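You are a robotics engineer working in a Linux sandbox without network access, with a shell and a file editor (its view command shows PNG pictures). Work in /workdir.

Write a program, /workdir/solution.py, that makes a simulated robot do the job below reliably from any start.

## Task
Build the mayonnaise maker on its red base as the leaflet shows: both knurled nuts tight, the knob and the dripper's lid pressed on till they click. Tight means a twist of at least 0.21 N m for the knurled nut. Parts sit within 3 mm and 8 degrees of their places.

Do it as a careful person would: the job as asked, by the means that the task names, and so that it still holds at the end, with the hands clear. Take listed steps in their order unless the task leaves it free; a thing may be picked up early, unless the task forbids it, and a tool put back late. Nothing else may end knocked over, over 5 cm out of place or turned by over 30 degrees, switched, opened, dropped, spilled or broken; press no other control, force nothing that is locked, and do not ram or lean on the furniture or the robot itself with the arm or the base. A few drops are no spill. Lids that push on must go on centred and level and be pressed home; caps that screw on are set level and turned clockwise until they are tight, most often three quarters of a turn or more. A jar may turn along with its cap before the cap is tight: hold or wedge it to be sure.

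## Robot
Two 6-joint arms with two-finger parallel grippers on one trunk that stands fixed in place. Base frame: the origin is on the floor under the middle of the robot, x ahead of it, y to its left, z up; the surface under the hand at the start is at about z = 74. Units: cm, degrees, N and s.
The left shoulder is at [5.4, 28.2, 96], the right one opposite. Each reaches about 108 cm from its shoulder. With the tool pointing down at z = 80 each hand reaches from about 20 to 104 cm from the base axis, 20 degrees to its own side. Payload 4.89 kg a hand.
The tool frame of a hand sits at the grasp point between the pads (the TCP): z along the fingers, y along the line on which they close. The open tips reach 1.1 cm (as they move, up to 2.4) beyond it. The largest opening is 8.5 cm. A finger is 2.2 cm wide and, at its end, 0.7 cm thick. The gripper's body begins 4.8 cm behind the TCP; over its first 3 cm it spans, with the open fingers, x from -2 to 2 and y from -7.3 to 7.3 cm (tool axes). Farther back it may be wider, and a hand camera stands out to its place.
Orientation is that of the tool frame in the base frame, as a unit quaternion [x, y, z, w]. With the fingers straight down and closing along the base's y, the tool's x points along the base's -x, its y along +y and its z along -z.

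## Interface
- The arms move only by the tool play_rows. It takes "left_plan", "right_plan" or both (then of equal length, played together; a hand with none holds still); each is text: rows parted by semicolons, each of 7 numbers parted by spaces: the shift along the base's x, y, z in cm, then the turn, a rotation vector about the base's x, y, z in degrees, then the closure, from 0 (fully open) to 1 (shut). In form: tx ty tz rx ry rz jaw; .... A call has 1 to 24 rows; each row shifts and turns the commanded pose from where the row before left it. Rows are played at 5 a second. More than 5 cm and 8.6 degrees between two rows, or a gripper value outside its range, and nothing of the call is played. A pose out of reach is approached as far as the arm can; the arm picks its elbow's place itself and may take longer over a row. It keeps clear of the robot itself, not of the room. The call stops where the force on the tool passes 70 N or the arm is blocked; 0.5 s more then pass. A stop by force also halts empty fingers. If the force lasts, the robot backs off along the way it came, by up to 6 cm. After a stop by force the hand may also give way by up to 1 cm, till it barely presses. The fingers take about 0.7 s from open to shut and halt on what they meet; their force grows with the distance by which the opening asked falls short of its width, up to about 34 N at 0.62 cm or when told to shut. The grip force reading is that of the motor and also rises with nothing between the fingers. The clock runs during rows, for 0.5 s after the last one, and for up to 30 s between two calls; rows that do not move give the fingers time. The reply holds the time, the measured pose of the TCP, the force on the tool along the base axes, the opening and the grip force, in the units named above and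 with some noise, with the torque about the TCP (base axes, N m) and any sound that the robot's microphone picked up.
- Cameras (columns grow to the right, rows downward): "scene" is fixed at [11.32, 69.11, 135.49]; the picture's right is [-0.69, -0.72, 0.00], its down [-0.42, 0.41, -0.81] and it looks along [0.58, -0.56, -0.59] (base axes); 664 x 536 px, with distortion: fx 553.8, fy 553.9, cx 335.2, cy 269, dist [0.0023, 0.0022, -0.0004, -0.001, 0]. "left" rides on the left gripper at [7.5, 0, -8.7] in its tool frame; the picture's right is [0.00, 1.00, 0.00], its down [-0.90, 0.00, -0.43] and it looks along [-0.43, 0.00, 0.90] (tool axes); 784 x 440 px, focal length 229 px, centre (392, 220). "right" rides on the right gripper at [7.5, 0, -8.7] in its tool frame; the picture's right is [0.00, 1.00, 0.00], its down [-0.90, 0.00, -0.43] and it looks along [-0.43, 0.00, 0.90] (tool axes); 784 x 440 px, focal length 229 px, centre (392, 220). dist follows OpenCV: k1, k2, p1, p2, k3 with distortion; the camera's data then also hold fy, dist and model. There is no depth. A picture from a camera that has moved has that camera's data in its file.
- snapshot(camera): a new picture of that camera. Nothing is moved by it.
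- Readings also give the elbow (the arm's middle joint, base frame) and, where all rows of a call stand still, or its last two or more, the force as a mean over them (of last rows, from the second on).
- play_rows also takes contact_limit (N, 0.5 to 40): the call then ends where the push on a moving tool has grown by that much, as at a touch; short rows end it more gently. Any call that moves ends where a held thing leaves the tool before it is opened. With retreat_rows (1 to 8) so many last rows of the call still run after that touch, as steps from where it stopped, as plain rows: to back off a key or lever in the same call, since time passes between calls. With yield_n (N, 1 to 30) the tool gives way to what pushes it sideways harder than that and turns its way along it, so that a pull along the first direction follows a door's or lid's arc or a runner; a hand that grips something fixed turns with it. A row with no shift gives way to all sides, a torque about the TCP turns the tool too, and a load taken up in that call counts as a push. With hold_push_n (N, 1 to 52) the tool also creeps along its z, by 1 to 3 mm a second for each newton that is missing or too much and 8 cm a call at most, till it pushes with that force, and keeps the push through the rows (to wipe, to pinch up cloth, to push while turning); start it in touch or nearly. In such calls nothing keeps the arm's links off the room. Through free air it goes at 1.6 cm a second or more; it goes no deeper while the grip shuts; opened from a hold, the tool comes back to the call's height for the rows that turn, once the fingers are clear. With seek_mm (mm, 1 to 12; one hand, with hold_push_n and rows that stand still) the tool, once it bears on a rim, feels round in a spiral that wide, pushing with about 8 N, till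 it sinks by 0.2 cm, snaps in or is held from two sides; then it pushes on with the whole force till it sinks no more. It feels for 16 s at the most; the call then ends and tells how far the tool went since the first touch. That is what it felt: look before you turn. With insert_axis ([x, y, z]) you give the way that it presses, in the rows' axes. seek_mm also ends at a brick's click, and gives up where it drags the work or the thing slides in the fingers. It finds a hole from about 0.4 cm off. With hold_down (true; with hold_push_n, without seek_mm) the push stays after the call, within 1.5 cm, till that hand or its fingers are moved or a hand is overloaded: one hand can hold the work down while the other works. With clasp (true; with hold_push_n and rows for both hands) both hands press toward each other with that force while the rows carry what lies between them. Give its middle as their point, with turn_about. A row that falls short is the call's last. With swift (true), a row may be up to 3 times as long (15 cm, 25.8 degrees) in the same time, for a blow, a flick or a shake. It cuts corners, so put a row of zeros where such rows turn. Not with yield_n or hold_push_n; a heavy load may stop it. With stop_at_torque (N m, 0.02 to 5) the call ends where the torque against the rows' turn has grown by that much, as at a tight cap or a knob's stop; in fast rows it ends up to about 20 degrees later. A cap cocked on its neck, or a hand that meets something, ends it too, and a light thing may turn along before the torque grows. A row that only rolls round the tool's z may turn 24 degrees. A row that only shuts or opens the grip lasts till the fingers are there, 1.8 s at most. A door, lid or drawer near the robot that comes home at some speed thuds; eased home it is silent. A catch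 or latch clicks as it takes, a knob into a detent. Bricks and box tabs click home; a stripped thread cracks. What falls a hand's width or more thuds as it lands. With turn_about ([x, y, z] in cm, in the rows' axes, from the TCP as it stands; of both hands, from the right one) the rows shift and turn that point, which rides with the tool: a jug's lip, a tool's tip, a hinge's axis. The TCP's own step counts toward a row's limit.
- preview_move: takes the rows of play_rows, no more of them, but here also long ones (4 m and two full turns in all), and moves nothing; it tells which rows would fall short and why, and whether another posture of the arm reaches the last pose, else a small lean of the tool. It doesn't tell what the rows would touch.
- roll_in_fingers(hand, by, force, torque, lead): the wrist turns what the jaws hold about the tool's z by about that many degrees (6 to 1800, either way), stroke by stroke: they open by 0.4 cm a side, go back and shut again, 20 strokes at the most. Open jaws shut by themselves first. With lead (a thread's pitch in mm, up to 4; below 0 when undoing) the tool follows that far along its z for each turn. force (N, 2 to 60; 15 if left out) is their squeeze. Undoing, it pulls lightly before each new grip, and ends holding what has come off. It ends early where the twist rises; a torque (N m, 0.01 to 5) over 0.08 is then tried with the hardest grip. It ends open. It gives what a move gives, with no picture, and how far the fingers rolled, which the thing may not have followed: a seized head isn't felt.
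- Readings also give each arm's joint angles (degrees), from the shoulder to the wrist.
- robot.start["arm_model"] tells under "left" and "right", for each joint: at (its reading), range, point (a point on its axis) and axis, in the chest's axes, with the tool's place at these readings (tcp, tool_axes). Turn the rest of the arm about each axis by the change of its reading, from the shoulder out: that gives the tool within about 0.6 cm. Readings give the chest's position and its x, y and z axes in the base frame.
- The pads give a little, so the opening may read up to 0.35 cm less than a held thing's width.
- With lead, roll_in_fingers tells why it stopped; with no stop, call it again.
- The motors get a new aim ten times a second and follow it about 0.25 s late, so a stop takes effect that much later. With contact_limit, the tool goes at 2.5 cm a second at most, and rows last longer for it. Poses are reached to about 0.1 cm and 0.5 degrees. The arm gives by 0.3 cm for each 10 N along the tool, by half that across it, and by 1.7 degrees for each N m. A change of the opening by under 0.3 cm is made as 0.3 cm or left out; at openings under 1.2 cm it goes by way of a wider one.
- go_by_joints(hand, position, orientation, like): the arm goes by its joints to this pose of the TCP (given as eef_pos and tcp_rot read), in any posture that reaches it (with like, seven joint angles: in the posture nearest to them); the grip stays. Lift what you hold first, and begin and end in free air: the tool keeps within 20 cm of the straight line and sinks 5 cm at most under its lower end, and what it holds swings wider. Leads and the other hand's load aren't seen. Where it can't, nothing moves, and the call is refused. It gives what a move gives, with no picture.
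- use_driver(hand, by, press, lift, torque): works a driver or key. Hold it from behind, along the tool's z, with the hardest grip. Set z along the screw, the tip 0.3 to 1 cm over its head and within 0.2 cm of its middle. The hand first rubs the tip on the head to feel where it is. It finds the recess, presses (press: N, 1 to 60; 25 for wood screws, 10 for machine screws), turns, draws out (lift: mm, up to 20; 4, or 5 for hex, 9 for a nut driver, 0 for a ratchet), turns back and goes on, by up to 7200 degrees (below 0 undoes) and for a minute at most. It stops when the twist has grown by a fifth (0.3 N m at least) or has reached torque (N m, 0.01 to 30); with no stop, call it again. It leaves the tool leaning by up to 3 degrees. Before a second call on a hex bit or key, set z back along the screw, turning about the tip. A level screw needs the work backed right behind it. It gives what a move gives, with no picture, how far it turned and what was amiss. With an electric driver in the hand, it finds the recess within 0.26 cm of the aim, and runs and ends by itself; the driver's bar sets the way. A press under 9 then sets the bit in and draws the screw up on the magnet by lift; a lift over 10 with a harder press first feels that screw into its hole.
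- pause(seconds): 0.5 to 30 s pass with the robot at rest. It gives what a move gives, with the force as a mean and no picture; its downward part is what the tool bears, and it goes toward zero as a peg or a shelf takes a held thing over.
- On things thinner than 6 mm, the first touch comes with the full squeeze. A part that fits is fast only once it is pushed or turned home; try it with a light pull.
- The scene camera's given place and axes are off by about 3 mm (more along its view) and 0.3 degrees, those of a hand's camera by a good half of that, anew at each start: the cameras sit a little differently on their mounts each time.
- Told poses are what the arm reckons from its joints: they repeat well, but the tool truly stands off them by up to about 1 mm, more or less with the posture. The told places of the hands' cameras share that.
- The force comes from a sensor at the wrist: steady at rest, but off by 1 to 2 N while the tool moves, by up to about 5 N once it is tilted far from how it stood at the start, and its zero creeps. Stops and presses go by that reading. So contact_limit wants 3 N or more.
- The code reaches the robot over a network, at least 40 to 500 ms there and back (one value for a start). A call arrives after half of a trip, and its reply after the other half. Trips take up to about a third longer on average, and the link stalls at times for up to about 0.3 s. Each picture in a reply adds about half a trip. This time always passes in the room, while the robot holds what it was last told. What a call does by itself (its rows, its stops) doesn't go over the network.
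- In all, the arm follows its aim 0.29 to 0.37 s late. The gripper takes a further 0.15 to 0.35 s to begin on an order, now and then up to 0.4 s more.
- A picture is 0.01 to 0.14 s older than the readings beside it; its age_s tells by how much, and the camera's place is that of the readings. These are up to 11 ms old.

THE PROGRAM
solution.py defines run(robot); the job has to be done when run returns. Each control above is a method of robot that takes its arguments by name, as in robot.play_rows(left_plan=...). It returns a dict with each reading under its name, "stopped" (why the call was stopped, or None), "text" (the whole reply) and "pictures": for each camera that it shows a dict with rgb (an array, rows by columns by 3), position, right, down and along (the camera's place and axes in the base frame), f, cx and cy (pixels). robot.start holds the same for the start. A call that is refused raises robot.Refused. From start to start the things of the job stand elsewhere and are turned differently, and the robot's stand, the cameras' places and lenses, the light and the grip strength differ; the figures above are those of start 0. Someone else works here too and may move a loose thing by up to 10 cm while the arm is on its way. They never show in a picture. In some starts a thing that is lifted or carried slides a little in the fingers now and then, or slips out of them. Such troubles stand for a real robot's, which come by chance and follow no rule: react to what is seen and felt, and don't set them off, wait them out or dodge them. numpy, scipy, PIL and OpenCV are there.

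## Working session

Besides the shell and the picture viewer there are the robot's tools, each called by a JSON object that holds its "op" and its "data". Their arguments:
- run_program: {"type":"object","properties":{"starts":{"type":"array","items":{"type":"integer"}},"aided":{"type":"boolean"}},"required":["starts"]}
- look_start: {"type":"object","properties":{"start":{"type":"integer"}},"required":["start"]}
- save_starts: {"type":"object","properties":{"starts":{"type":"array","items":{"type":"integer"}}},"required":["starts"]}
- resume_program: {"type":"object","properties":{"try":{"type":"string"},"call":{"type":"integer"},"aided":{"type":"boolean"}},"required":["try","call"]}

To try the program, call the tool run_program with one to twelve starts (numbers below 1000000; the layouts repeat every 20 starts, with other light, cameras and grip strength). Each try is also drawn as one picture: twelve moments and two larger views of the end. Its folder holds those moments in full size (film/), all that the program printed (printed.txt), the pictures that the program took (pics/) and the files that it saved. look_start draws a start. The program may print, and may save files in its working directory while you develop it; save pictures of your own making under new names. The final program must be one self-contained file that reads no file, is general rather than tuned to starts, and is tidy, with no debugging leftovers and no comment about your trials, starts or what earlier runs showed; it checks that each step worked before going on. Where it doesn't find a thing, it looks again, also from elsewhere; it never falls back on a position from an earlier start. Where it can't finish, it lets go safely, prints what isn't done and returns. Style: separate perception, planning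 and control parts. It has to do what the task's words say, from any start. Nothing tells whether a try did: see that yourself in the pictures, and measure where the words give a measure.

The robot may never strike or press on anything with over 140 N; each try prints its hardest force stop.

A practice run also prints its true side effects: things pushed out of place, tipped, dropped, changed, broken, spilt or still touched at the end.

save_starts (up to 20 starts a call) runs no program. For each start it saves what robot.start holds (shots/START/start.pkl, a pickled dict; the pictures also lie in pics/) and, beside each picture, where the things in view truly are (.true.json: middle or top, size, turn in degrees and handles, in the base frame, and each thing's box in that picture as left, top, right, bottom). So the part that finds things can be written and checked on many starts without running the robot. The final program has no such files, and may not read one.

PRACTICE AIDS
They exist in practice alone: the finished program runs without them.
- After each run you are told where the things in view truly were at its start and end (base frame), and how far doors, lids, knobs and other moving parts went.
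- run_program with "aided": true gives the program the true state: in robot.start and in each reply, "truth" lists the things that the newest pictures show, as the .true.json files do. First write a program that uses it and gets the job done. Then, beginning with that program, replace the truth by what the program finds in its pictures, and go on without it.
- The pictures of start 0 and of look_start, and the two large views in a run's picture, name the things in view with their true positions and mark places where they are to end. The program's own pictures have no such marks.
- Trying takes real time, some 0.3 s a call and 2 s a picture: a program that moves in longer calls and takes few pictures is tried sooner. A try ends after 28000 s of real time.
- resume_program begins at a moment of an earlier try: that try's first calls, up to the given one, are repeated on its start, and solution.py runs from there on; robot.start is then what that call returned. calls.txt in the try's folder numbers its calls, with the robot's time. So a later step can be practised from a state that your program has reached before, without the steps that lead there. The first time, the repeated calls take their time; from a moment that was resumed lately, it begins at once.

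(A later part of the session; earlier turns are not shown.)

```bash
cd /workdir && cat src/3_plan.py
```

```text
# ======================================================================================
# Planning
# ======================================================================================

SHOULDERS = {"left": np.array([6.0, 42.0, 96.0]), "right": np.array([6.0, -42.0, 96.0])}
PARKING = {"left": tool_pose((42, 45, 102)), "right": tool_pose((42, -45, 102))}
LONGEST_STRETCH = 80.3
PITCH_RANGE = (-63.0, 38.0)
LEAST_CLEARANCE = 0.02
CARRY_MARGIN = 1.5


def wrist_of(side, tool):
    """The arm's bearing, the joints of its wrist, and how far it has to stretch for a tool pose."""
    near = tool[:3, 3] - 24.2 * tool[:3, 2] - SHOULDERS[side]
    offset = 13.4 if side == "right" else -13.4
    bearing = np.arctan2(near[1], near[0]) - np.arcsin(offset / max(norm(near[:2]), 14.0))
    across = np.array([-np.sin(bearing), np.cos(bearing), 0.0])
    link = np.cross(across, tool[:3, 2])
    middle = near + 10.0 * link / norm(link)
    far = middle - offset * across
    return np.degrees(bearing), np.array([near, middle, far]) + SHOULDERS[side], norm(far)


def reachable(side, tool):
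    """Whether an arm gets to a pose, clear of the other one where that is parked."""
    bearing, wrist, stretch = wrist_of(side, tool)
    parked = PARKING["left" if side == "right" else "right"][:2, 3]
    return (25.0 < stretch < LONGEST_STRETCH and abs(wrap(heading(tool) - bearing)) < 150.0
            and PITCH_RANGE[0] < pitch_of(tool) < PITCH_RANGE[1]
            and norm(np.vstack([wrist, tool[:3, 3]])[:, :2] - parked, axis=1).min() > 26.0)


def hand_hull(opening):
    """Points on the outside of the gripper and its camera, in the tool frame."""
    points = []
    for rise in np.arange(0.0, 13.1, 0.75):
        inner, outer, thick = hand_section(opening, rise)
        points += [(x, sign * y, tip_depth(opening) - rise) for sign in (-1, 1)
                   for x in np.linspace(-thick, thick, 5)
                   for y in np.linspace(inner, outer, int(outer - inner) + 2)]
    points += [(x, y, z) for x in np.linspace(4, 10, 9) for y in np.linspace(-2.4, 2.4, 7) for z in (-7, -9.5, -12)]
    return np.array(points)


def clearances(side, tool, hull, obstacles):
    """Least distance of the hand and the wrist from each solid, taken as reaching down to the floor."""
    points = np.vstack([transform(tool, [*hull, (0, 0, -16)]), wrist_of(side, tool)[1]])
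    girth = np.r_[np.zeros(len(hull)), 5.0, 6.5, 6.5, 6.5][:, None]
    rooms = []
    for obstacle in obstacles + [Item(ROOM, upright(z=TABLE))]:
        beside, above, _ = gaps(obstacle.kind.solids, transform(inv(obstacle.pose), points))
        rooms.append((np.maximum(beside, above) - girth).min(0))
    return np.concatenate(rooms)


def nip(tool, grip, floors):
    """Shifts a tool so that its pads cover most of a fallen part's band, with the tips above some floors."""
    aside, along, band = tool[:3, 0], tool[:3, 2], np.linspace(*grip.band, 12)
    asides, depths = (grid.ravel() for grid in np.meshgrid(np.arange(-1, 1.05, 0.1), np.arange(-0.6, 1.25, 0.1)))
    tips = band.mean(0) + asides[:, None] * aside + depths[:, None] * along
    on_pad = (np.abs((band - tips[:, None]) @ aside) < 1.05) & ((band - tips[:, None]) @ along < -0.05)
    cover = on_pad.mean(1) * norm(band[-1] - band[0])
    for floor in floors:
        corner = np.abs(floor[2, :3] @ tool[:3, :2]) @ (1.1, (grip.width + grip.room) / 2 + 0.7)
        cover *= transform(floor, tips)[:, 2] - corner > 0.15
    best = np.argmax(np.minimum(cover, 1.8) + (cover > 0) + 0.15 * (depths - np.abs(asides)))
    return frame(tips[best] - tip_depth(grip.width) * along, turn_of(tool)), cover[best]


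@dataclass
class Plan:
    """Which hand takes a part, and how."""
    side: str
    grip: Grip
    part: np.ndarray            # the pose of the part for which it was made
    take: np.ndarray            # the tool at the part
    put: np.ndarray             # the tool at the goal
    cost: float
    rigid: bool                 # whether the grasp has to turn with the part
    headroom: float             # how much higher the part is carried, so that it can be turned

    @property
    def goal(self):
        return self.put @ inv(self.take) @ self.part

    def tool_at(self, part):
        """The tool at the part, where that has been measured anew."""
        if self.rigid:
            return part @ inv(self.part) @ self.take
        return shifted(self.take, part[:3, 3] - self.part[:3, 3])

    def spun(self, kind, goal, hold):
        """The goal of a held part, turned so that the hand stands as planned if the part allows it."""
        yaw = heading(goal) + heading(self.put) - heading(goal @ inv(hold))
        return turned_toward(goal, yaw, kind.period if kind.keyed else 0)


def camera_at(position, yaw=0.0, pitch=0.0, roll=0.0):
    tool = tool_pose((0, 0, 0), yaw, pitch, roll)
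    return shifted(tool, position - (tool @ CAMERA_ON_TOOL)[:3, 3])


SURVEYS = [{"left": [camera_at((48, 32, 110)), camera_at((66, 32, 110)), camera_at((58, 10, 110))],
            "right": [camera_at((46, -12, 110)), camera_at((62, -12, 110)), camera_at((76, -10, 110), pitch=12)]},
           {"left": [camera_at((32, 22, 110)), camera_at((56, 48, 110)), camera_at((74, 22, 110), pitch=12)],
            "right": [camera_at((32, -12, 110)), camera_at((52, -36, 110)), camera_at((76, -30, 110), pitch=12),
                      camera_at((68, 2, 110))]}]
SPARE_SPOTS = [(x, y, TABLE) for x in (44, 52, 60) for y in range(-36, 45, 8)]


class Planner:
    """Chooses the hand, the grasp and the places to look from."""

    def __init__(self, world):
        self.world = world

    def travel_height(self):
        return self.world.skyline() + 2.0 + tip_depth(0.0)

    def carry_height(self, item):
        """Height of the foot of a part that is carried."""
        return self.world.skyline(without=item) + CARRY_MARGIN

    @staticmethod
    def _grasps(item, grip):
        """Tool poses in the frame of a part, each with a cost."""
        spots = grip.spots or [(*transform(upright(yaw=yaw), (0, -grip.offset, 0))[:2], yaw)
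                               for yaw in range(-180, 180, 15)]
        for pitch in grip.pitches:
            for x, y, yaw in spots:
                tips = tool_pose((x, y, grip.height + 1.1 * np.sin(np.radians(pitch))), yaw, pitch)
                grasp = tips @ frame((0, 0, -tip_depth(grip.width)))
                yield grasp, (pitch / 15) ** 2 + (abs(x) if item.kind is BRIDGE else 0.0)

    def _nips(self, item, grip, resting, pitches, rolls=(0,)):
        """The same for a fallen part, which may be going to rest on the table in some way."""
        ground = self.world.ground(transform(item.pose, grip.band)).min()
        axis = (grip.band[1] - grip.band[0]) / norm(grip.band[1] - grip.band[0])
        for yaw, pitch, roll, spare in product((0, 180), pitches, rolls, (0.0, 0.5, 1.2)):
            tool = frame(turn=roll * axis) @ inv(item.pose) @ tool_pose(yaw=heading(item.pose) + yaw, pitch=pitch)
            floors = [raised(item.pose, -ground - spare)] + ([] if resting is None else [resting])
            grasp, cover = nip(tool, grip, floors)
            if cover > 0.3:
                yield grasp, (pitch / 25) ** 2 + (roll / 12) ** 2 + 12 * max(0.0, 1.2 - cover) + 12 * spare

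    def _cost(self, side, item, part, grasp, hull, headroom):
        """How awkward it is to hold the part at this pose, and to lift it straight up from there."""
        tool = part @ grasp
        lifted = raised(tool, 3.0 if item.mounted else self.carry_height(item) + headroom - part[2, 3])
        if not (reachable(side, tool) and reachable(side, lifted)):
            return np.inf
        rooms = clearances(side, tool, hull, self.world.obstacles(item))
        if rooms.min() < LEAST_CLEARANCE:
            return np.inf
        bearing, _, stretch = wrist_of(side, lifted)
        return ((wrap(heading(tool) - bearing) / 120) ** 2 + 6 * (np.maximum(1.2 - rooms, 0.0) ** 2).sum()
                + max(0.0, stretch - 74.0) / 8 + max(0.0, -50.0 - pitch_of(tool)) / 5)

    def _choose(self, item, grip, grasps, goals, favourite, headroom=0.0):
        """The least awkward hand, grasp and goal, if there are any that will do."""
        hull, picks, known, best = hand_hull(grip.width + grip.room), [], {}, None
        for grasp, cost in grasps:
            strays = [inv(bad) @ item.pose @ grasp for bad in item.bad_grasps]
            cost += 4 * sum(norm(turn_of(stray)) < 25 and norm(stray[:3, 3]) < 2.5 for stray in strays)
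            picks += [(cost + self._cost(side, item, item.pose, grasp, hull, headroom) + 0.3 * (side != favourite),
                       side, grasp) for side in SHOULDERS]
        for cost, side, grasp in sorted(picks, key=lambda pick: pick[0]):
            for goal in goals if cost < (best.cost if best else np.inf) else ():
                key = (side, (np.round(goal @ grasp, 2) + 0.0).tobytes())
                if key not in known:
                    known[key] = self._cost(side, item, goal, grasp, hull, headroom)
                if cost + known[key] < (best.cost if best else np.inf):
                    best = Plan(side, grip, item.pose, item.pose @ grasp, goal @ grasp, cost + known[key],
                                item.fallen or bool(grip.spots), headroom)
        return best

    def plan(self, item, goal, favourite, grip=None):
        """How to take an upright item to a goal."""
        grip = grip or item.kind.grip
        spins = [0] if item.mounted else np.arange(0, 360, item.kind.period if item.kind.keyed else 15)
        plan = self._choose(item, grip, self._grasps(item, grip), [goal @ upright(yaw=spin) for spin in spins],
                            favourite)
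        if plan is None:
            raise Setback(f"no hand can get at the {item.kind.name}")
        return plan

    def plan_from_lying(self, item, seat, favourite):
        """How to take a part that cannot stand from where it lies flat to its seat, if that can be done."""
        if abs((item.pose @ item.kind.lean)[2, 2]) > 0.15:
            return None
        goals = [seat @ upright(yaw=spin) @ inv(item.kind.lean) for spin in range(0, 360, 15)]
        grip = item.kind.grip
        return self._choose(item, grip, self._nips(item, grip, None, (-60, -55)), goals, favourite,
                            item.kind.whole.height)

    def _spare_places(self, item):
        """Poses on the empty table, near an item."""
        def room(spot):
            return min(gaps(other.kind.solids, transform(inv(other.pose), spot))[0].min()
                       for other in self.world.obstacles(item))

        spots = sorted(SPARE_SPOTS, key=lambda spot: norm(spot[:2] - item.pose[:2, 3]) - 10 * min(room(spot), 11.0))
        return [upright(*spot, yaw) for spot in spots[:3] for yaw in range(0, 360, 45)]

    def _plan_resting(self, item, tilt, places, favourite):
        """How to set a fallen part down at one of some places, tipped to a given tilt."""
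        posture, plans = item.kind, []
        resting, turning = posture.resting(tilt), abs(tilt - posture.tilt) > 30
        for grip in [posture.grip] + ([] if turning else posture.spare_grips):
            pitches = (-60, -55, -40, -20, 0, 15, 29, 36) if turning else grip.pitches
            rolls = (0,) if turning or posture.period == 0 else grip.rolls
            for spin in range(0, 180, 30) if posture.period == 0 else (0,):
                nips = self._nips(replace(item, pose=item.pose @ upright(yaw=spin)), grip, resting, pitches, rolls)
                plans.append(self._choose(item, grip, [(upright(yaw=spin) @ grasp, cost) for grasp, cost in nips],
                                          [place @ resting @ upright(yaw=-spin) for place in places], favourite,
                                          posture.whole.height * turning))
        return min(filter(None, plans), key=lambda plan: plan.cost, default=None)

    def plan_righting(self, item, seat, favourite):
        """How to turn a fallen part toward upright, or else to lay it where a hand gets at it better."""
        posture, places = item.kind, self._spare_places(item)
        tilt = 0 if posture.tilt < 100 else posture.tilt - 90
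        if posture.part.hang:
            lying = min(POSTURES[posture.part][1:], key=lambda other: abs(other.tilt - 90))
            places = [place for place in places if self.plan_from_lying(Item(lying, place), seat, favourite)]
            tilt = lying.tilt
        plan = (self._plan_resting(item, tilt, places, favourite)
                or self._plan_resting(item, posture.tilt, places, favourite))
        if plan is None:
            raise Setback(f"no hand can get at the fallen {posture.name}")
        return plan

    def close_looks(self, item, favourite):
        """An arm, and poses from which its camera sees an item from several sides and from near by."""
        hull, obstacles = hand_hull(FULL_OPENING), self.world.obstacles(None)
        aim = np.r_[transform(item.pose, look_of(item.kind).marks).mean(0)[:2], item.pose[2, 3]]

        def nearest(side, x, y):
            poses = (camera_at(aim + (x - pitch / 3, y, height), pitch=pitch)
                     for pitch in (0, 25) for height in (18, 22, 26, 30))
            return islice((pose for pose in poses
                           if reachable(side, pose) and clearances(side, pose, hull, obstacles).min() > 2), 1)

        choices = [(side, [pose for offset in ((-10, 0), (-1, 9), (-1, -9)) for pose in nearest(side, *offset)])
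                   for side in SHOULDERS]
        return max(choices, key=lambda choice: (len(choice[1]), choice[0] == favourite))

    def overlook(self, side, tool, point, height=None, aside=0.0):
        """A tool pose, turned like the given one, with a point in clear view of the camera."""
        tool = at_height(tool, height or self.travel_height())
        eye, along = (tool @ CAMERA_ON_TOOL)[:3, 3], tool[:3, 2]
        shift = point - eye - along * (point[2] - eye[2]) / along[2]
        shift += (2.0 * tool[:3, 0] + aside * tool[:3, 1]) * [1, 1, 0]
        for share in (1.0, 0.75, 0.5, 0.25):
            if reachable(side, shifted(tool, share * shift)):
                return shifted(tool, share * shift)
        return tool

    def calibration_poses(self, side):
        """Views of the base with the wrist turned and tilted in several ways."""
        base = self.world.mounted(BASE).pose[:3, 3]
        outward = 1 if side == "left" else -1
        poses = [camera_at(base + offset, *turn) for offset, turn in (
            ((-3, 0, 32), (0, 0, 0)), ((0, 3, 32), (-80, 0, 0)), ((0, -3, 32), (80, 0, 0)),
            ((-10, 0, 31), (0, 25, 0)), ((-3, 10 * outward, 32), (0, 0, -20 * outward)),
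            ((-3, -10 * outward, 32), (0, 0, 20 * outward)), ((-6, 0, 44), (0, 10, 0)))]
        return [pose for pose in poses if reachable(side, pose)]
```

```bash
cd /workdir && cat src/4_control.py
```

```text
# ======================================================================================
# Control
# ======================================================================================

class Link:
    """The line to the robot: keeps the newest readings and counts the snaps that are heard."""

    def __init__(self, robot):
        self.robot = robot
        self.readings = dict(robot.start)
        self.snaps = 0

    def call(self, name, **arguments):
        try:
            reply = getattr(self.robot, name)(**arguments)
        except self.robot.Refused as refusal:
            raise Setback(f"{name} was refused: {refusal}") from refusal
        self.readings.update(reply)
        self.snaps += sum(line.startswith("heard") and ("snap" in line or "click" in line)
                          for line in reply["text"].splitlines())
        return reply


class Arm:
    def __init__(self, link, side):
        self.link = link
        self.side = side
        self.camera = Camera()
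        self.closure = 0.0

    def _reading(self, name):
        return np.array(self.link.readings[f"{self.side}_{name}"], float)

    @property
    def pose(self):
        turn = Rotation.from_quat(self._reading("tcp_rot")).as_rotvec(degrees=True)
        return frame(self._reading("eef_pos"), turn)

    @property
    def opening(self):
        return float(self._reading("width"))

    def _play(self, steps, **options):
        """Plays rows of shifts and turns; gives the reason if they were stopped."""
        for first in range(0, len(steps), 24):
            rows = ";".join(" ".join(f"{value:.4f}" for value in (*step, self.closure))
                            for step in steps[first:first + 24])
            stopped = self.link.call("play_rows", **{f"{self.side}_plan": rows}, **options)["stopped"]
            if stopped:
                return stopped
        return None

    def _path(self, goal, pace):
        """Rows along a straight line that turn the wrist the way which keeps it within its range."""
        start, joints = self.pose, self._reading("joint angles")
        bearing = wrist_of(self.side, goal)[0]
        wound = (joints[0] - joints[6]) * (1 if self.side == "right" else -1)
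        yaw_from = wound + wrap(heading(start) - wound)
        yaw_to = bearing + wrap(heading(goal) - bearing)
        lean = turn_of(upright(yaw=-yaw_to) @ goal @ inv(upright(yaw=-yaw_from) @ start))
        shift = goal[:3, 3] - start[:3, 3]
        count = int(max(norm(shift) / pace, (abs(yaw_to - yaw_from) + norm(lean)) / 7.5)) + 1
        turns = [upright(yaw=yaw_from + share * (yaw_to - yaw_from)) @ frame(turn=share * lean)
                 @ upright(yaw=-yaw_from) for share in np.linspace(0, 1, count + 1)]
        return [np.r_[shift / count, turn_of(after @ before.T)]
                for before, after in zip(turns, turns[1:])]

    def move(self, goal, exact=False):
        """Goes through free air to a pose, and makes sure that it got there."""
        within = (0.09, 0.6) if exact else (0.4, 1.5)
        for attempt in range(4):
            error = inv(self.pose) @ goal
            if norm(error[:3, 3]) < within[0] and norm(turn_of(error)) < within[1]:
                return
            if attempt < 3:
                stopped = self._play(self._path(goal, 3.5) + [np.zeros(6)] * (1 + exact))
                if stopped:
                    raise Setback(stopped)
        if norm(error[:3, 3]) > 0.5:
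            raise Setback(f"the {self.side} hand did not get to where it was sent")

    def feel(self, goal, force=5.0, pace=0.3, **options):
        """Goes gently toward a pose; tells whether it touched something on the way."""
        stopped = self._play(self._path(goal, pace), contact_limit=force, **options)
        if stopped and "force" not in stopped:
            raise Setback(stopped)
        if stopped:
            self.link.call("pause", seconds=0.6)        # the hand gives way after a touch
        return bool(stopped)

    def travel(self, goal, height, exact=False):
        """Goes up to a safe height, across, and down to a pose."""
        if self.pose[2, 3] < height - 0.3:
            self.move(at_height(self.pose, height))
        if goal[2, 3] < height - 0.3:
            self.move(at_height(goal, height))
        self.move(goal, exact)

    def open(self, opening):
        closure = float(np.clip(1 - opening / FULL_OPENING, 0, 1))
        if closure != self.closure:
            self.closure = closure
            self._play([np.zeros(6)] * 2)

    def shut(self):
        self.open(0.0)

    def press(self, force):
        self._play([np.zeros(6)] * 10, hold_push_n=force)

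    def screw(self, angle, squeeze, torque, lead):
        """Turns a nut down by an angle at the most; tells whether it took the torque."""
        reply = self.link.call("roll_in_fingers", hand=self.side, by=angle, force=squeeze,
                               torque=torque, lead=lead)
        self.closure = 1 - self.opening / FULL_OPENING
        return "rose to the torque" in (reply["stopped"] or "")

    def look(self):
        picture = self.link.call("snapshot", camera=self.side)["pictures"][self.side]
        return View(self.camera, picture, self.pose[:3, 3], self.opening)
```

```bash
cd /workdir && cat src/5_job.py
```

```text
# ======================================================================================
# The job
# ======================================================================================

ATTEMPTS = 8
NUDGES = [(0.0, 0.0)] + [tuple(radius * np.array([np.cos(angle), np.sin(angle)]))
                         for radius, first in ((0.1, 0.0), (0.2, 0.8)) for angle in first + np.arange(4) * np.pi / 2]
SEATED = 0.25
WIDE = (DECK, BRIDGE)           # in the fingers, they hide the base from the camera
HOST_SPREADS = {BASE: KNOWN, DECK: KNOWN, CRANK: LEANING_ARM}
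THREAD_LEAD = 1.25
# Angle, squeeze and torque of each spell of screwing; a weak grip slips before the first torque is reached.
SCREWING = [(1800, 15, 0.3)] * 3 + [(900, 60, 0.3), (900, 60, 0.27), (1800, 60, 0.24), (1800, 60, 0.24)]


@dataclass
class Load:
    """A part in the fingers."""
    item: Item
    plan: Plan
    hold: np.ndarray            # its pose in the tool's frame


class Builder:
    def __init__(self, robot):
        self.link = Link(robot)
        self.arms = {side: Arm(self.link, side) for side in SHOULDERS}
        self.arm = self.arms["right"]
        self.world = World()
        self.planner = Planner(self.world)
        self.load = None
        self.placed = {}
        self.over_seat = None

    # ---- getting about and looking --------------------------------------------------

    def go(self, goal, exact=False):
        self.arm.travel(goal, self.planner.travel_height(), exact)

    def use(self, side):
        """Hands the work to one arm and gets the other out of its way."""
        if side != self.arm.side:
            self.go(PARKING[self.arm.side])
            self.arm = self.arms[side]

    def survey(self, thorough=False):
        """Looks over the whole table and takes stock of the parts."""
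        views = []
        for side in sorted(self.arms, key=lambda side: (side == self.arm.side) != bool(self.world.items)):
            self.use(side)
            self.arm.open(FULL_OPENING)
            for survey in SURVEYS if thorough else SURVEYS[:1]:
                for pose in survey[side]:
                    self.go(pose)
                    views.append(self.arm.look())
            if not self.arm.camera.calibrated:
                find_base(self.world, views)
                self.calibrate()
        take_stock(self.world, views)
        for item in [item for item in self.world.items if item.doubtful]:
            self.examine(item)
        for kind in SEARCH_ORDER:
            self.track_down(kind, views)

    def track_down(self, kind, views):
        """Searches some views for the missing parts of a kind, and looks closely at each lead."""
        false_leads = []
        while self.world.lacks(kind) and len(false_leads) < 4:
            item = find_part(self.world, views, kind, false_leads)
            if item is None:
                return
            self.world.items.append(item)
            if not self.examine(item):
                false_leads.append(item)

    def examine(self, item):
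        """Finds out how a part lies that may have fallen; one that is not there is forgotten."""
        item.doubtful = False
        if item.kind.hang:
            return True
        side, poses = self.planner.close_looks(item, self.arm.side)
        self.use(side)
        self.arm.open(FULL_OPENING)
        views = []
        for pose in poses:
            self.go(pose)
            views.append(self.arm.look())
        if views and identify(item, views, self.world):
            return True
        self.world.items.remove(item)
        return False

    def calibrate(self):
        base, views = self.world.mounted(BASE), []
        for pose in self.planner.calibration_poses(self.arm.side):
            self.go(pose)
            views.append(self.arm.look())
        find_base(self.world, views)
        found = calibrate(self.arm.camera, at_height(base.pose, TABLE), views)
        if found.support < 0.6:
            self.arm.camera.mount = CAMERA_ON_TOOL
            raise Setback(f"the {self.arm.side} camera could not be calibrated")
        self.arm.camera.calibrated = True
        base.pose = found.pose

    def locate(self, item, views, spread):
        """Measures an item anew; it is a setback if it is not where it was expected."""
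        found = measure(item, views, spread, self.world.obstacles(item))
        if found.support < FAINT or found.mean_support < SURE:
            raise Setback(f"the {item.kind.name} is not where it was")
        item.pose = found.pose

    def locate_built(self, host, views, spread):
        """The same for a mounted part; if it is the base, all that is built goes with it."""
        held = self.load and self.load.item
        found = measure(host, views, spread, [other for other in self.world.others(host) if other is not held])
        if found.support < SURE or found.count < 40:
            raise Setback(f"the {host.kind.name} is not where it was")
        if host.kind is BASE:
            self.world.move_built(found.pose)
        host.pose = turned_toward(found.pose, heading(host.pose), host.kind.period)

    def look_down_on(self, item, tool, aside=0.0):
        self.go(self.planner.overlook(self.arm.side, tool, item.pose[:3, 3], aside=aside))
        return self.arm.look()

    # ---- taking a part --------------------------------------------------------------

    def approach(self, item, goal):
        """Looks at an upright item with the arm that is to take it; gives the plan and the view."""
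        plan, side = self.planner.plan(item, goal, self.arm.side), None
        for _ in self.arms:
            if plan.side != side:
                side = plan.side
                self.use(side)
                view = self.look_down_on(item, plan.take)
                self.locate(item, [view], ROUGH)
                plan = self.planner.plan(item, goal, side)
        self.use(plan.side)
        return plan, [view]

    def close_in(self, item, plan, views):
        """Puts the open fingers around an item, measuring it ever more closely on the way."""
        self.arm.open(plan.grip.width + plan.grip.room)
        self.go(raised(plan.take, item.kind.height - plan.grip.height + 1.5))
        views.append(self.arm.look())
        self.locate(item, views, STRAYED if item.fallen else CLOSE)
        take = plan.tool_at(item.pose)
        self.arm.move(at_height(take, self.arm.pose[2, 3]), exact=True)
        if self.arm.feel(take, 6.0, 0.8) and self.arm.pose[2, 3] > take[2, 3] + 0.2:
            item.bad_grasps.append(take)
            item.doubtful = True
            raise Setback(f"the hand met something on its way to the {item.kind.name}")
        views.append(self.arm.look())
        self.locate(item, views, STRAYED if item.fallen else CLOSE)
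        self.arm.move(plan.tool_at(item.pose), exact=True)

    def grasp(self, plan):
        self.arm.shut()
        if not self.holds(plan.grip):
            raise Setback(f"the fingers closed to {self.arm.opening:.2f} cm, not to {plan.grip.width} cm")

    def holds(self, grip):
        return -0.27 < self.arm.opening - grip.width < 0.3

    def pick(self, item, plan, views):
        self.use(plan.side)
        self.close_in(item, plan, views)
        item.doubtful = True
        self.grasp(plan)
        view = self.arm.look()
        gripped = fit(item.kind, [item.pose], [view], GRIPPED)
        if gripped.support > SURE and not item.fallen:
            item.pose = gripped.pose
        self.load = Load(item, plan, inv(view.tool) @ item.pose)
        if self.arm.feel(self.tool_for(raised(item.pose, max(2.5, item.kind.hang + 0.5))), 15.0, 0.6):
            raise Setback(f"the {item.kind.name} does not come free")
        self.lift()
        self.check_hold()
        self.lift()

    def set_aside(self, item, plan):
        """Takes a fallen part, turns it, and sets it down on the empty table."""
        self.pick(item, plan, [])
        self.arm.move(self.tool_for(at_height(plan.goal, self.held_pose[2, 3])))
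        self.check_hold()
        self.set_down(plan.goal)
        item.straighten(20.0)
        item.pose = at_height(levelled(item.pose), TABLE)
        if not self.examine(item):
            raise Setback(f"the {item.kind.name} has rolled away")

    def fetch(self, step):
        """Picks up a part for a step; one that has fallen is set right first."""
        seat, loose = self.world.seat(step), self.world.loose(step.kind)
        if not loose:
            raise Setback(f"no {step.kind.name} is to be seen")
        item = min(loose, key=lambda item: (not item.fallen, norm(item.pose[:2, 3] - seat[:2, 3])))
        for _ in range(5):
            if not item.fallen:
                plan, views = self.approach(item, seat)
                if step.kind in WIDE:
                    base = self.world.mounted(BASE)
                    self.locate_built(base, [self.look_down_on(base, plan.put)], KNOWN)
                return self.pick(item, plan, views)
            if step.kind.hang and (plan := self.planner.plan_from_lying(item, seat, self.arm.side)):
                self.pick(item, plan, [])
                item.kind, lean = step.kind, item.kind.lean
                item.pose, self.load.hold = item.pose @ lean, self.load.hold @ lean
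                return None
            self.set_aside(item, self.planner.plan_righting(item, seat, self.arm.side))
        raise Setback(f"the {step.kind.name} cannot be set right")

    # ---- carrying it ----------------------------------------------------------------

    @property
    def held_pose(self):
        return self.arm.pose @ self.load.hold

    def tool_for(self, part):
        return part @ inv(self.load.hold)

    @property
    def rise_to_carry(self):
        item = self.load.item
        return max(self.planner.carry_height(item) + item.fallen * self.load.plan.headroom - self.held_pose[2, 3], 0.0)

    def lift(self):
        self.arm.move(raised(self.arm.pose, self.rise_to_carry))

    def check_hold(self):
        """Looks at the part in the fingers, which may have slid."""
        view, load = self.arm.look(), self.load
        if not self.holds(load.plan.grip):
            raise Setback(f"the {load.item.kind.name} has slipped out")
        if not load.item.fallen:
            found = measure_held(load.item.kind, view.tool @ load.hold, view)
            if found.support > SURE:
                load.hold = inv(view.tool) @ found.pose
        return view

    def goal(self, step):
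        return self.load.plan.spun(step.kind, self.world.seat(step), self.load.hold)

    def locate_host(self, step):
        """Measures the part that the held one goes onto, looking past the held one."""
        views, asides = [], (0, 5, -5)
        for aside in asides:
            above = self.tool_for(at_height(self.goal(step), self.planner.carry_height(self.load.item)))
            self.arm.move(self.planner.overlook(self.arm.side, above, self.goal(step)[:3, 3], above[2, 3], aside))
            views.append(self.check_hold())
            views[-1].load = Item(step.kind, self.held_pose)
            self.lift()
            try:
                return self.locate_built(self.world.mounted(step.host), views, HOST_SPREADS.get(step.host, CLOSE))
            except Setback:
                if aside == asides[-1]:
                    raise

    # ---- setting it in its place ----------------------------------------------------

    def lower(self, goal, z, force=5.0, **options):
        """Feels down with the part's foot toward a height; gives the height that it got to."""
        if self.held_pose[2, 3] > z:
            self.arm.feel(self.tool_for(at_height(goal, z)), force, **options)
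        return self.held_pose[2, 3]

    def set_down(self, goal):
        """Sets the held part down on what lies under it, and lets go."""
        self.arm.move(self.tool_for(at_height(goal, self.held_pose[2, 3])), exact=True)
        if self.lower(goal, goal[2, 3] + 1.2, 8.0, pace=0.8) < goal[2, 3] + 1.4:
            self.lower(goal, goal[2, 3] - 0.6, 4.0, pace=0.15)
        self.release()

    def thread_on(self, step, nudge):
        """One try to put the held part on its guide and down to its seat; tells whether it is there."""
        mouth = self.world.mounted(step.host).pose[2, 3] + step.entry
        goal = shifted(self.goal(step), (*nudge, 0))
        rest = goal[2, 3] + step.proud
        self.arm.move(self.tool_for(at_height(goal, self.held_pose[2, 3])), exact=True)
        foot = self.lower(goal, max(rest - 0.35, mouth - 1.2))
        if foot < mouth - 0.9 and foot > rest + 1.0:
            self.lower(goal, rest + (1.3 if step.kind in (BEATER, BRIDGE) else 0.6), 12.0, pace=0.5)
        if foot < mouth - 0.9:
            foot = self.lower(goal, rest - 0.35)
        if rest + 0.1 < foot < rest + 0.6:
            self.lower(goal, rest - 0.35, pace=0.1)
        self.check_hold()
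        if step.kind is GEAR and self.held_pose[2, 3] < mouth + 0.1:
            self.mesh(goal)
        if self.held_pose[2, 3] < rest + SEATED:
            return True
        foot = self.held_pose[2, 3]
        self.arm.feel(raised(self.arm.pose, mouth + 0.5 - foot if foot > mouth - 1.2 else 0.6), 15.0, 0.5)
        return False

    def mesh(self, goal):
        """Rocks the gear till its teeth drop between those of the beaters."""
        for turn in (4, 8, -4, -8, 12, -12):
            foot = self.held_pose[2, 3]
            if foot < goal[2, 3] + SEATED:
                return
            self.arm.move(self.tool_for(at_height(goal @ upright(yaw=turn), foot + 0.15)), exact=True)
            self.lower(goal @ upright(yaw=turn), goal[2, 3] - 0.35, pace=0.2)

    def square_up(self):
        """Turns the gear or the crank, and the gears with it, into line with the base."""
        part = self.held_pose
        turn = wrap(heading(self.world.mounted(BASE).pose) - heading(part), self.load.item.kind.period)
        if abs(turn) > 1.5:
            self.arm.move(self.tool_for(raised(part, 0.1) @ upright(yaw=turn)), exact=True)

    def put(self, step):
        item = self.load.item
        if step.kind not in WIDE:
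            self.locate_host(step)
        mouth = self.world.mounted(step.host).pose[2, 3] + step.entry
        self.arm.move(self.tool_for(at_height(self.goal(step), self.planner.carry_height(item))))
        self.over_seat = item
        self.check_hold()
        self.lower(self.goal(step), mouth + 0.6, 8.0, pace=0.8)
        if not any(self.thread_on(step, nudge) for nudge in NUDGES):
            raise Setback(f"the {step.kind.name} does not go into its place")
        if step.kind in (GEAR, CRANK):
            self.square_up()
        self.release()
        if not self.in_place(step, item, step.proud):
            raise Setback(f"the {step.kind.name} is not in its place")

    def release(self):
        item, grip = self.load.item, self.load.plan.grip
        item.pose, self.load = self.held_pose, None
        self.withdraw(grip)

    def withdraw(self, grip):
        self.arm.open(grip.width + 0.35)
        self.arm.open(grip.width + min(grip.room, 1.4))
        self.arm.feel(raised(self.arm.pose, 3.0), 8.0, 1.0)

    def in_place(self, step, item, proud, sure=SURE):
        """Looks whether an item is in its place, and books it as mounted if so."""
        seat = raised(self.world.seat(step), proud)
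        spread, tool = LEANING if step.kind in (BRIDGE, CRANK) else CLOSE, self.arm.pose
        views = []
        for aside in (0, 6, -6):
            views.append(self.look_down_on(item, tool, aside))
            found = measure(item, views[-2:], spread, self.world.others(item))
            error = inv(seat) @ found.pose
            if found.support > sure and norm(error[:2, 3]) < 0.28 and abs(error[2, 3]) < 0.35:
                item.pose = turned_toward(at_height(found.pose, seat[2, 3]), heading(seat), step.kind.period)
                item.mounted, item.doubtful, self.placed[step] = True, False, item
                return True
        return False

    # ---- making it fast -------------------------------------------------------------

    def tighten(self, step, nut):
        plan, views = self.approach(nut, nut.pose)
        self.close_in(nut, plan, views)
        self.grasp(plan)
        lowest = plan.tool_at(self.world.seat(step))[2, 3]
        for spell in SCREWING:
            if self.arm.screw(*spell, THREAD_LEAD):
                break
            if self.arm.pose[2, 3] < lowest:
                self.arm.move(at_height(self.arm.pose, lowest), exact=True)
        else:
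            raise Setback("the nut does not get tight")
        self.withdraw(plan.grip)
        nut.pose = self.world.seat(step)
        if not self.in_place(step, nut, 0.0):
            raise Setback("the nut has stopped short of the bridge")

    def press_home(self, step, item):
        fingertips = Grip(0.0, item.kind.height, pitches=(0,), room=0.0)
        plan = self.planner.plan(item, item.pose, self.arm.side, fingertips)
        if plan.side != self.arm.side:
            self.use(plan.side)
            self.locate(item, [self.look_down_on(item, plan.take)], ROUGH)
        top = plan.tool_at(item.pose)
        self.arm.shut()
        self.go(raised(top, 1.0), exact=True)
        if not self.arm.feel(raised(top, -0.7), 4.0, 0.2):
            raise Setback(f"the fingers missed the {item.kind.name}")
        for force in (12, 18, 25, 35, 48):
            if not self.link.snaps:
                self.arm.press(force)
        self.arm.move(raised(top, 2.0))
        if not self.link.snaps:
            raise Setback(f"the {item.kind.name} does not click")
        self.arm.open(6.0)
        if not self.in_place(step, item, 0.0):
            raise Setback(f"the {item.kind.name} is not home")

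    # ---- the steps, and what to do when they go wrong ---------------------------------

    def carry_out(self, step):
        if step not in self.placed:
            self.fetch(step)
            self.link.snaps = 0
            self.put(step)
        if step.kind is NUT:
            self.tighten(step, self.placed[step])
        elif step.proud:
            self.press_home(step, self.placed[step])

    def put_back(self):
        """Sets the held part down where it was taken from."""
        home = self.load.item.pose
        self.arm.feel(raised(self.arm.pose, self.rise_to_carry), 15.0, 0.8)
        self.check_hold()
        self.over_seat = None
        self.set_down(home)

    def clear_hand(self):
        """Leaves the working hand empty and above everything."""
        if self.load and self.holds(self.load.plan.grip):
            self.put_back()
        self.load = None
        if self.arm.pose[2, 3] < self.planner.travel_height() - 0.5:
            self.arm.open(min(self.arm.opening + 1.2, FULL_OPENING))
            self.arm.feel(at_height(self.arm.pose, self.planner.travel_height()), 12.0, 1.0)

    def look_in_seat(self, step):
        """Looks whether a part that was let go over its seat has found its place all the same."""
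        item, self.over_seat = self.over_seat, None
        if item and not item.mounted:
            pose, item.pose = item.pose, raised(self.world.seat(step), step.proud)
            if not self.in_place(step, item, step.proud, sure=0.55):
                item.pose = pose

    def persist(self, step):
        """Carries out a step, looking over the table anew after each setback; tells whether it is done."""
        for attempt in range(ATTEMPTS):
            try:
                if attempt or not self.world.items:
                    self.clear_hand()
                    self.look_in_seat(step)
                    self.survey(thorough=attempt > 1)
                self.carry_out(step)
                return True
            except (Setback, ValueError) as setback:
                print(f"{step.kind.name}: {setback}")
        return False

    def build(self):
        """Follows the leaflet; gives the steps that are not done."""
        for number, step in enumerate(LEAFLET):
            if not self.persist(step):
                return LEAFLET[number:]
        return []

    def leave(self):
        for _ in range(3):
            try:
                self.clear_hand()
                self.go(PARKING[self.arm.side])
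                return
            except Setback as setback:
                print(f"while clearing the hands: {setback}")


def run(robot):
    builder = Builder(robot)
    try:
        left_over = builder.build()
    finally:
        builder.leave()
    if left_over:
        print("Not done:", ", ".join(step.kind.name for step in left_over))
    else:
        print("The mayonnaise maker is built.")
```

```bash
cd /workdir && sed -n 288,336p src/2_vision.py; cat build.sh; cat dev.py; cat inj.py; cat e6.py; ls runs | tail -40
```

```text
        drop = rgb[:, 2:-6] - rgb[:, 6:-2]
        slope = norm(drop, axis=-1) * 0.6 if colour.contrast is None else np.maximum(drop @ colour.contrast, 0)
        contrast = slope / (rgb[:, 4:-4].mean(-1) + 0.3)
        strength = contrast ** 2 / (contrast ** 2 + 0.06 ** 2) * colour.likeness(rgb[:, :-8])
        self.slope[chosen] = maximum_filter1d(slope, colour.ragged, axis=0)
        self.strength[chosen] = maximum_filter1d(strength, colour.ragged, axis=0)

    def crests(self):
        """The strength of the edges at their steepest, and nothing elsewhere."""
        steepest = self.slope >= maximum_filter1d(self.slope, 5, axis=1)
        steepest[:, [0, -1]] = False
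        return self.strength * steepest

    def votes(self, poses, blur):
        """How well the edges agree with each of some poses close to the supposed one."""
        moved = ((self.view.project(transform_all(poses, self.points)) - self.pixels) * self.normals).sum(-1)
        index = np.clip(np.round((moved - self.offsets[0]) / self.STEP).astype(int), 0, len(self.offsets) - 1)
        near = gaussian_filter1d(self.crests(), blur / self.STEP, axis=1, mode="constant") * 5 * blur
        return np.minimum(near, 1)[np.arange(len(self.points)), index].sum(1)

    def match(self):
        """Picks for each point the likeliest edge, to a fraction of a pixel."""
        crests, rows = self.crests(), np.arange(len(self.points))
        best = np.argmax(crests * np.sqrt(self.slope) * np.exp(-(self.offsets / self.offsets[-1]) ** 2), axis=1)
        best = np.clip(best, 1, len(self.offsets) - 2)
        before, top, after = (self.slope[rows, best + step] for step in (-1, 0, 1))
        fine = np.clip((before - after) / (2 * np.minimum(before - 2 * top + after, -1e-9)), -1, 1)
        self.found = self.pixels + (self.offsets[best] + self.STEP * fine)[:, None] * self.normals
        self.weight = crests[rows, best]
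        return self

    def misses(self, pose, mount=None):
        """How far outside the rims the matched edges lie, in pixels."""
        return ((self.found - self.view.project(transform(pose, self.points), mount)) * self.normals).sum(1)


@dataclass
class Fit:
    pose: np.ndarray
    shares: list                # for each view, the share of the visible rims that edges bear out
    count: int                  # the number of visible points in all views

    @property
    def support(self):
        return min(self.shares, default=0.0)

    @property
    def mean_support(self):
        return sum(self.shares) / max(len(self.shares), 1)
#!/bin/sh
cd /workdir; cat src/*.py > solution.py
[ "$1" = final ] || { [ -n "$1" ] && cat "$@" >> solution.py; cat dev.py >> solution.py; }
python3 -c "import solution" && wc -l solution.py

# ---------------- development harness (not part of the final program) ----------------
import pickle,traceback,sys,time
np.set_printoptions(suppress=True,precision=2,linewidth=200)
NAMES={'mixer base':BASE,'mixing bowl':BOWL,'gear deck':DECK,'geared beater':BEATER,'drive gear':GEAR,'top bridge':BRIDGE,'crank arm':CRANK,'oil dripper':DRIPPER,'tall pillar':PILLAR,'short spacer':SPACER,'crank knob':KNOB,'dripper lid':LID,'knurled nut':NUT}
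MID={'deck':(0,-.2),'bridge':(0,.9),'crank':(1.65,0)}
def tpose(t):
    k=NAMES[t['name']];m=MID.get(k.name,(0,0))
    return upright(*t['centre'][:2],t['foot_top_z'][0] if t['tilt']<1 else t['centre'][2]-k.height/2,t['yaw'])@frame((-m[0],-m[1],0))
D=dict(log=[],txt=None,link=None,calls=0,depth=0,step=-1)
def note(*a):
    t=D['link'].readings['t'] if D['link'] else 0
    print('%7.1f #%d'%(t,D['calls']),' '*D['depth'],*a,file=D['txt'],flush=True)
_print=print
_call=Link.call
def call(self,name,**k):
    D['link']=self
    try: r=_call(self,name,**k)
    except Setback as e: note('REFUSED',name,e);raise
    D['calls']+=1
    h=[l for l in r['text'].splitlines() if l.startswith('heard')]
    if h: note(*h)
    if name=='roll_in_fingers': note('roll',k['by'],k['force'],k['torque'],r['stopped'],[l for l in r['text'].splitlines() if l.startswith(('fingers r','strokes'))],'z',r[k['hand']+'_eef_pos'][2])
    elif r.get('stopped') and 'contact_limit' not in k or r.get('stopped') and 'force' not in r['stopped']: note('STOPPED',name,r['stopped'])
    if name=='snapshot': D['pic']=r['pictures'][k['camera']]
    return r
Link.call=call
_look=Arm.look
def look(self):
    v=_look(self);p=D['pic'];v.index=len(D['log'])
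    D['log'].append(dict(tag=sys._getframe(1).f_code.co_name,side=self.side,pic={k:x for k,x in p.items() if k!='rgb'},pose=self.pose,opening=self.opening,truth=self.link.readings.get('truth',[]),t=self.link.readings['t'],call=D['calls'],step=D['step'],mount=self.camera.mount,table=self.camera.table))
    return v
Arm.look=look
_fit=fit
def fit(kind,guesses,views,spread,blockers=()):
    f=_fit(kind,guesses,views,spread,blockers)
    name=[n for n,v in globals().items() if v is spread];name=name[0] if name else '?'
    if D.get('quiet'): return f
    if kind is not kind.whole: note('fit',kind.name,kind.tilt,name,[v.index for v in views],np.array(f.shares),f.count,'moved',f.pose[:3,3]-guesses[0][:3,3],turn_of(inv(guesses[0])@f.pose).round(1),versus(Item(kind,f.pose),views[-1]));return f
    T=[(tpose(t),t) for t in D['log'][views[-1].index]['truth'] if NAMES.get(t['name']) is kind];s=''
    if T:
        q,t=min(T,key=lambda q:norm(q[0][:3,3]-f.pose[:3,3]));s='err %s %.1f tilt %s'%(f.pose[:3,3]-q[:3,3],wrap(heading(f.pose)-heading(q),kind.period) if kind.period else 0,t['tilt'])
    c=inv(guesses[0])@f.pose
    note('fit',kind.name,name,[v.index for v in views],'sup %.2f n %d'%(f.support,f.count),'moved',f.pose[:3,3]-guesses[0][:3,3],turn_of(c).round(1),s)
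    return f
def versus(it,view):
    P=it.pose@it.kind.lean if it.fallen else it.pose;c=corners(it.kind.whole.solids);c=transform(P,(c.min(0)+c.max(0))/2)
    T=[t for t in D['log'][view.index]['truth'] if NAMES.get(t['name']) is it.kind.whole];s='at %s tilt %.0f'%(c,np.degrees(np.arccos(np.clip(P[2,2],-1,1))))
    if T: t=min(T,key=lambda t:norm(c-t['centre']));s+=' err %s true tilt %s'%(c-t['centre'],t['tilt'])
    return s
def quiet(f,report):
    def g(*a):
        D['quiet']=True
        try: r=f(*a)
        finally: D['quiet']=False
        report(r,*a);return r
    return g
def _idrep(r,it,views,world):
    D.setdefault('idents',[]).append(dict(views=[v.index for v in views],kind=it.kind.name,pose=it.pose,others=[(i.kind.name,i.pose) for i in world.others(it) if not i.fallen],fix=[(i.kind.name,i.pose) for i in world.fixtures]))
    note('identify',it.kind.name,[v.index for v in views],r,getattr(it.kind,'tilt','UPRIGHT'),versus(it,views[0]))
identify=quiet(identify,_idrep)
find_part=quiet(find_part,lambda r,w,views,k,fl:note('find_part',k.name,r and (getattr(r.kind,'tilt','UPRIGHT'),r.pose[:3,3])))
_stock=take_stock
def take_stock(world,views):
    D['quiet']=True
    try: _stock(world,views)
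    finally: D['quiet']=False
    note('stock',*['%s%s'%(i.kind.name,np.r_[i.pose[:3,3],heading(i.pose)].round(1)) for i in world.items if not i.mounted or i.kind is BASE])
_feel=Arm.feel
def feel(self,goal,force=5.0,pace=.3,**o):
    r=_feel(self,goal,force,pace,**o)
    if r: note('touch at',force,'N short',self.pose[:3,3]-goal[:3,3],'F',self._reading('contact_force'))
    return r
Arm.feel=feel
_move=Arm.move
def move(self,goal,exact=False):
    _move(self,goal,exact);e=inv(self.pose)@goal
    if exact and(norm(e[:3,3])>.1 or norm(turn_of(e))>.6): note('inexact',e[:3,3],turn_of(e))
Arm.move=move
def traced(name):
    f=getattr(Builder,name)
    def g(self,*a,**k):
        if name=='carry_out': D['step']=LEAFLET.index(a[0]);note('=====',D['step'],a[0].kind.name);D.setdefault('states',{}).setdefault(D['calls'],state(self))
        elif name=='thread_on': note(name,np.array(a[1]))
        elif name=='close_in': r=a[1];note(name,a[0].kind.name,r.side,'pitch %.0f yaw %.0f -> pitch %.0f yaw %.0f'%(pitch_of(r.take),heading(r.take),pitch_of(r.put),heading(r.put)),'cost %.1f'%r.cost,'to',r.goal[:3,3])
        else: note(name)
        D['depth']+=1
        try: r=f(self,*a,**k)
        except Setback as e:
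            if not hasattr(e,'told'): note('SETBACK',e);e.told=1
            raise
        finally: D['depth']-=1
        if name=='thread_on': note('  ->',r,'foot %.2f'%(self.held_pose[2,3]-self.goal(a[0])[2,3]-a[0].proud))
        return r
    setattr(Builder,name,g)
for n in 'survey calibrate close_in examine set_aside locate_host thread_on mesh square_up in_place tighten press_home put_back clear_hand carry_out'.split(): traced(n)
def state(b):
    return dict(step=D['step'],side=b.arm.side,items=[(i.kind.name,i.pose.tolist(),i.mounted) for i in b.world.items],fix=[(i.kind.name,i.pose.tolist()) for i in b.world.fixtures],
        cams={s:(a.camera.mount.tolist(),a.camera.table.tolist(),a.closure) for s,a in b.arms.items()},placed={LEAFLET.index(s):b.world.items.index(i) for s,i in b.placed.items()})
def restore(b,S):
    K={k.name:k for k in list(globals().values()) if type(k) is Kind}
    b.world.items[:]=[Item(K[n],np.array(p),m) for n,p,m in S['items']];b.world.fixtures[:]=[Item(K[n],np.array(p)) for n,p in S['fix']]
    for s,(m,t,c) in S['cams'].items(): a=b.arms[s];a.camera=Camera(np.array(m),np.array(t),True);a.closure=c
    b.placed={LEAFLET[int(s)]:b.world.items[i] for s,i in S['placed'].items()};b.arm=b.arms[S['side']]
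def run(robot):
    D['txt']=open('notes.txt','w');b=Builder(robot);t0=time.process_time()
    try:
        first=0
        if globals().get('RESUME'): restore(b,RESUME);first=RESUME['step'];D['link']=b.link
        if globals().get('EXPERIMENT'): EXPERIMENT(b);return
        left=[]
        for n in range(first,globals().get('LAST',15)+1):
            if not b.persist(LEAFLET[n]): left=LEAFLET[n:];break
        b.leave();print('NOT DONE '+left[0].kind.name if left else 'built','t',b.link.readings['t'],'cpu %.0f'%(time.process_time()-t0))
    except Exception: note(traceback.format_exc());print('CRASH',traceback.format_exc()[-400:])
    finally: pickle.dump(dict(log=D['log'],states=D.get('states'),idents=D.get('idents')),open('log.pkl','wb'))
import os
START=int(os.getcwd().rsplit('start',1)[1]) if 'start' in os.getcwd() else 0
RNG=np.random.default_rng(START)
def let_fall(self,vertical):
    a=self.arm;base=self.world.mounted(BASE).pose[:3,3];name=self.load.item.kind.name;s=np.zeros(3)
    if vertical: a.move(raised(a.pose,-RNG.uniform(0,.8)*(self.held_pose[2,3]-self.load.item.pose[2,3])))
    else: s=(base-self.held_pose[:3,3])*[1,1,0];a.move(shifted(a.pose,s*RNG.uniform(.1,.6)));s=s/norm(s)*.6
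    a.closure=max(0,1-(self.load.plan.grip.width+1.5)/8.5);self.link.call('play_rows',**{a.side+'_plan':';'.join(['%.2f %.2f 0 0 0 0 %.2f'%(*s[:2],a.closure)]*4)})
    a.move(at_height(a.pose,max(a.pose[2,3],self.planner.travel_height())));a.shut()
    note('INJECTED DROP',name,vertical,a.pose[:3,3]);return name+'|'*vertical
def inject(steps):
    _put=Builder.put;todo=set(steps)
    def put(self,step):
        n=LEAFLET.index(step)
        if n in todo: todo.discard(n);print('(dropped %s)'%let_fall(self,bool(RNG.random()<.35)))
        return _put(self,step)
    Builder.put=put
def drop_test(b):
    b.survey();kinds=[PILLAR,NUT,KNOB,LID,CRANK,SPACER,GEAR,NUT,PILLAR];k0=START%9
    for kind in (kinds[k0:]+kinds[:k0])[:globals().get('COUNT',7)]:
        note('=====',kind.name);seat=upright(*b.world.mounted(BASE).pose[:2,3],90);log=[]
        try:
            it=next(i for i in b.world.loose(kind)[::-1] if not i.fallen);b.pick(it,*b.approach(it,seat));log.append(let_fall(b,bool(RNG.random()<.3)))
        except (Setback,StopIteration) as e: log+=[kind.name,'PICK',str(e)[:40]]
        for attempt in range(3):
            try:
                b.clear_hand();b.survey(thorough=attempt>0)
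                if b.world.lacks(kind): raise Setback('not found')
                it=max(b.world.loose(kind),key=lambda i:i.fallen);log.append(getattr(it.kind,'tilt','U'))
                for _ in range(5):
                    if not it.fallen: break
                    b.set_aside(it,b.planner.plan_righting(it,seat,b.arm.side));log.append(getattr(it.kind,'tilt','U'))
                else: log.append('GAVE UP')
                break
            except Setback as e: log.append('!'+str(e)[-42:])
        print(*log)
if START%2: EXPERIMENT=drop_test
else: inject([int(RNG.choice([4,5])),12,int(RNG.choice([1,2])),int(RNG.choice([6,7,10,13,14,15]))])
018_start44
018_start45
019_start36
020_start36
021_start46
021_start47
021_start48
021_start49
021_start50
021_start51
021_start52
021_start53
021_start54
021_start55
022_start46
022_start47
022_start48
022_start49
023_start46
023_start47
023_start50
023_start51
023_start52
023_start53
023_start54
023_start55
023_start56
023_start57
024_start58
024_start59
024_start60
024_start61
024_start62
024_start63
024_start64
024_start65
024_start66
024_start67
024_start68
024_start69
```

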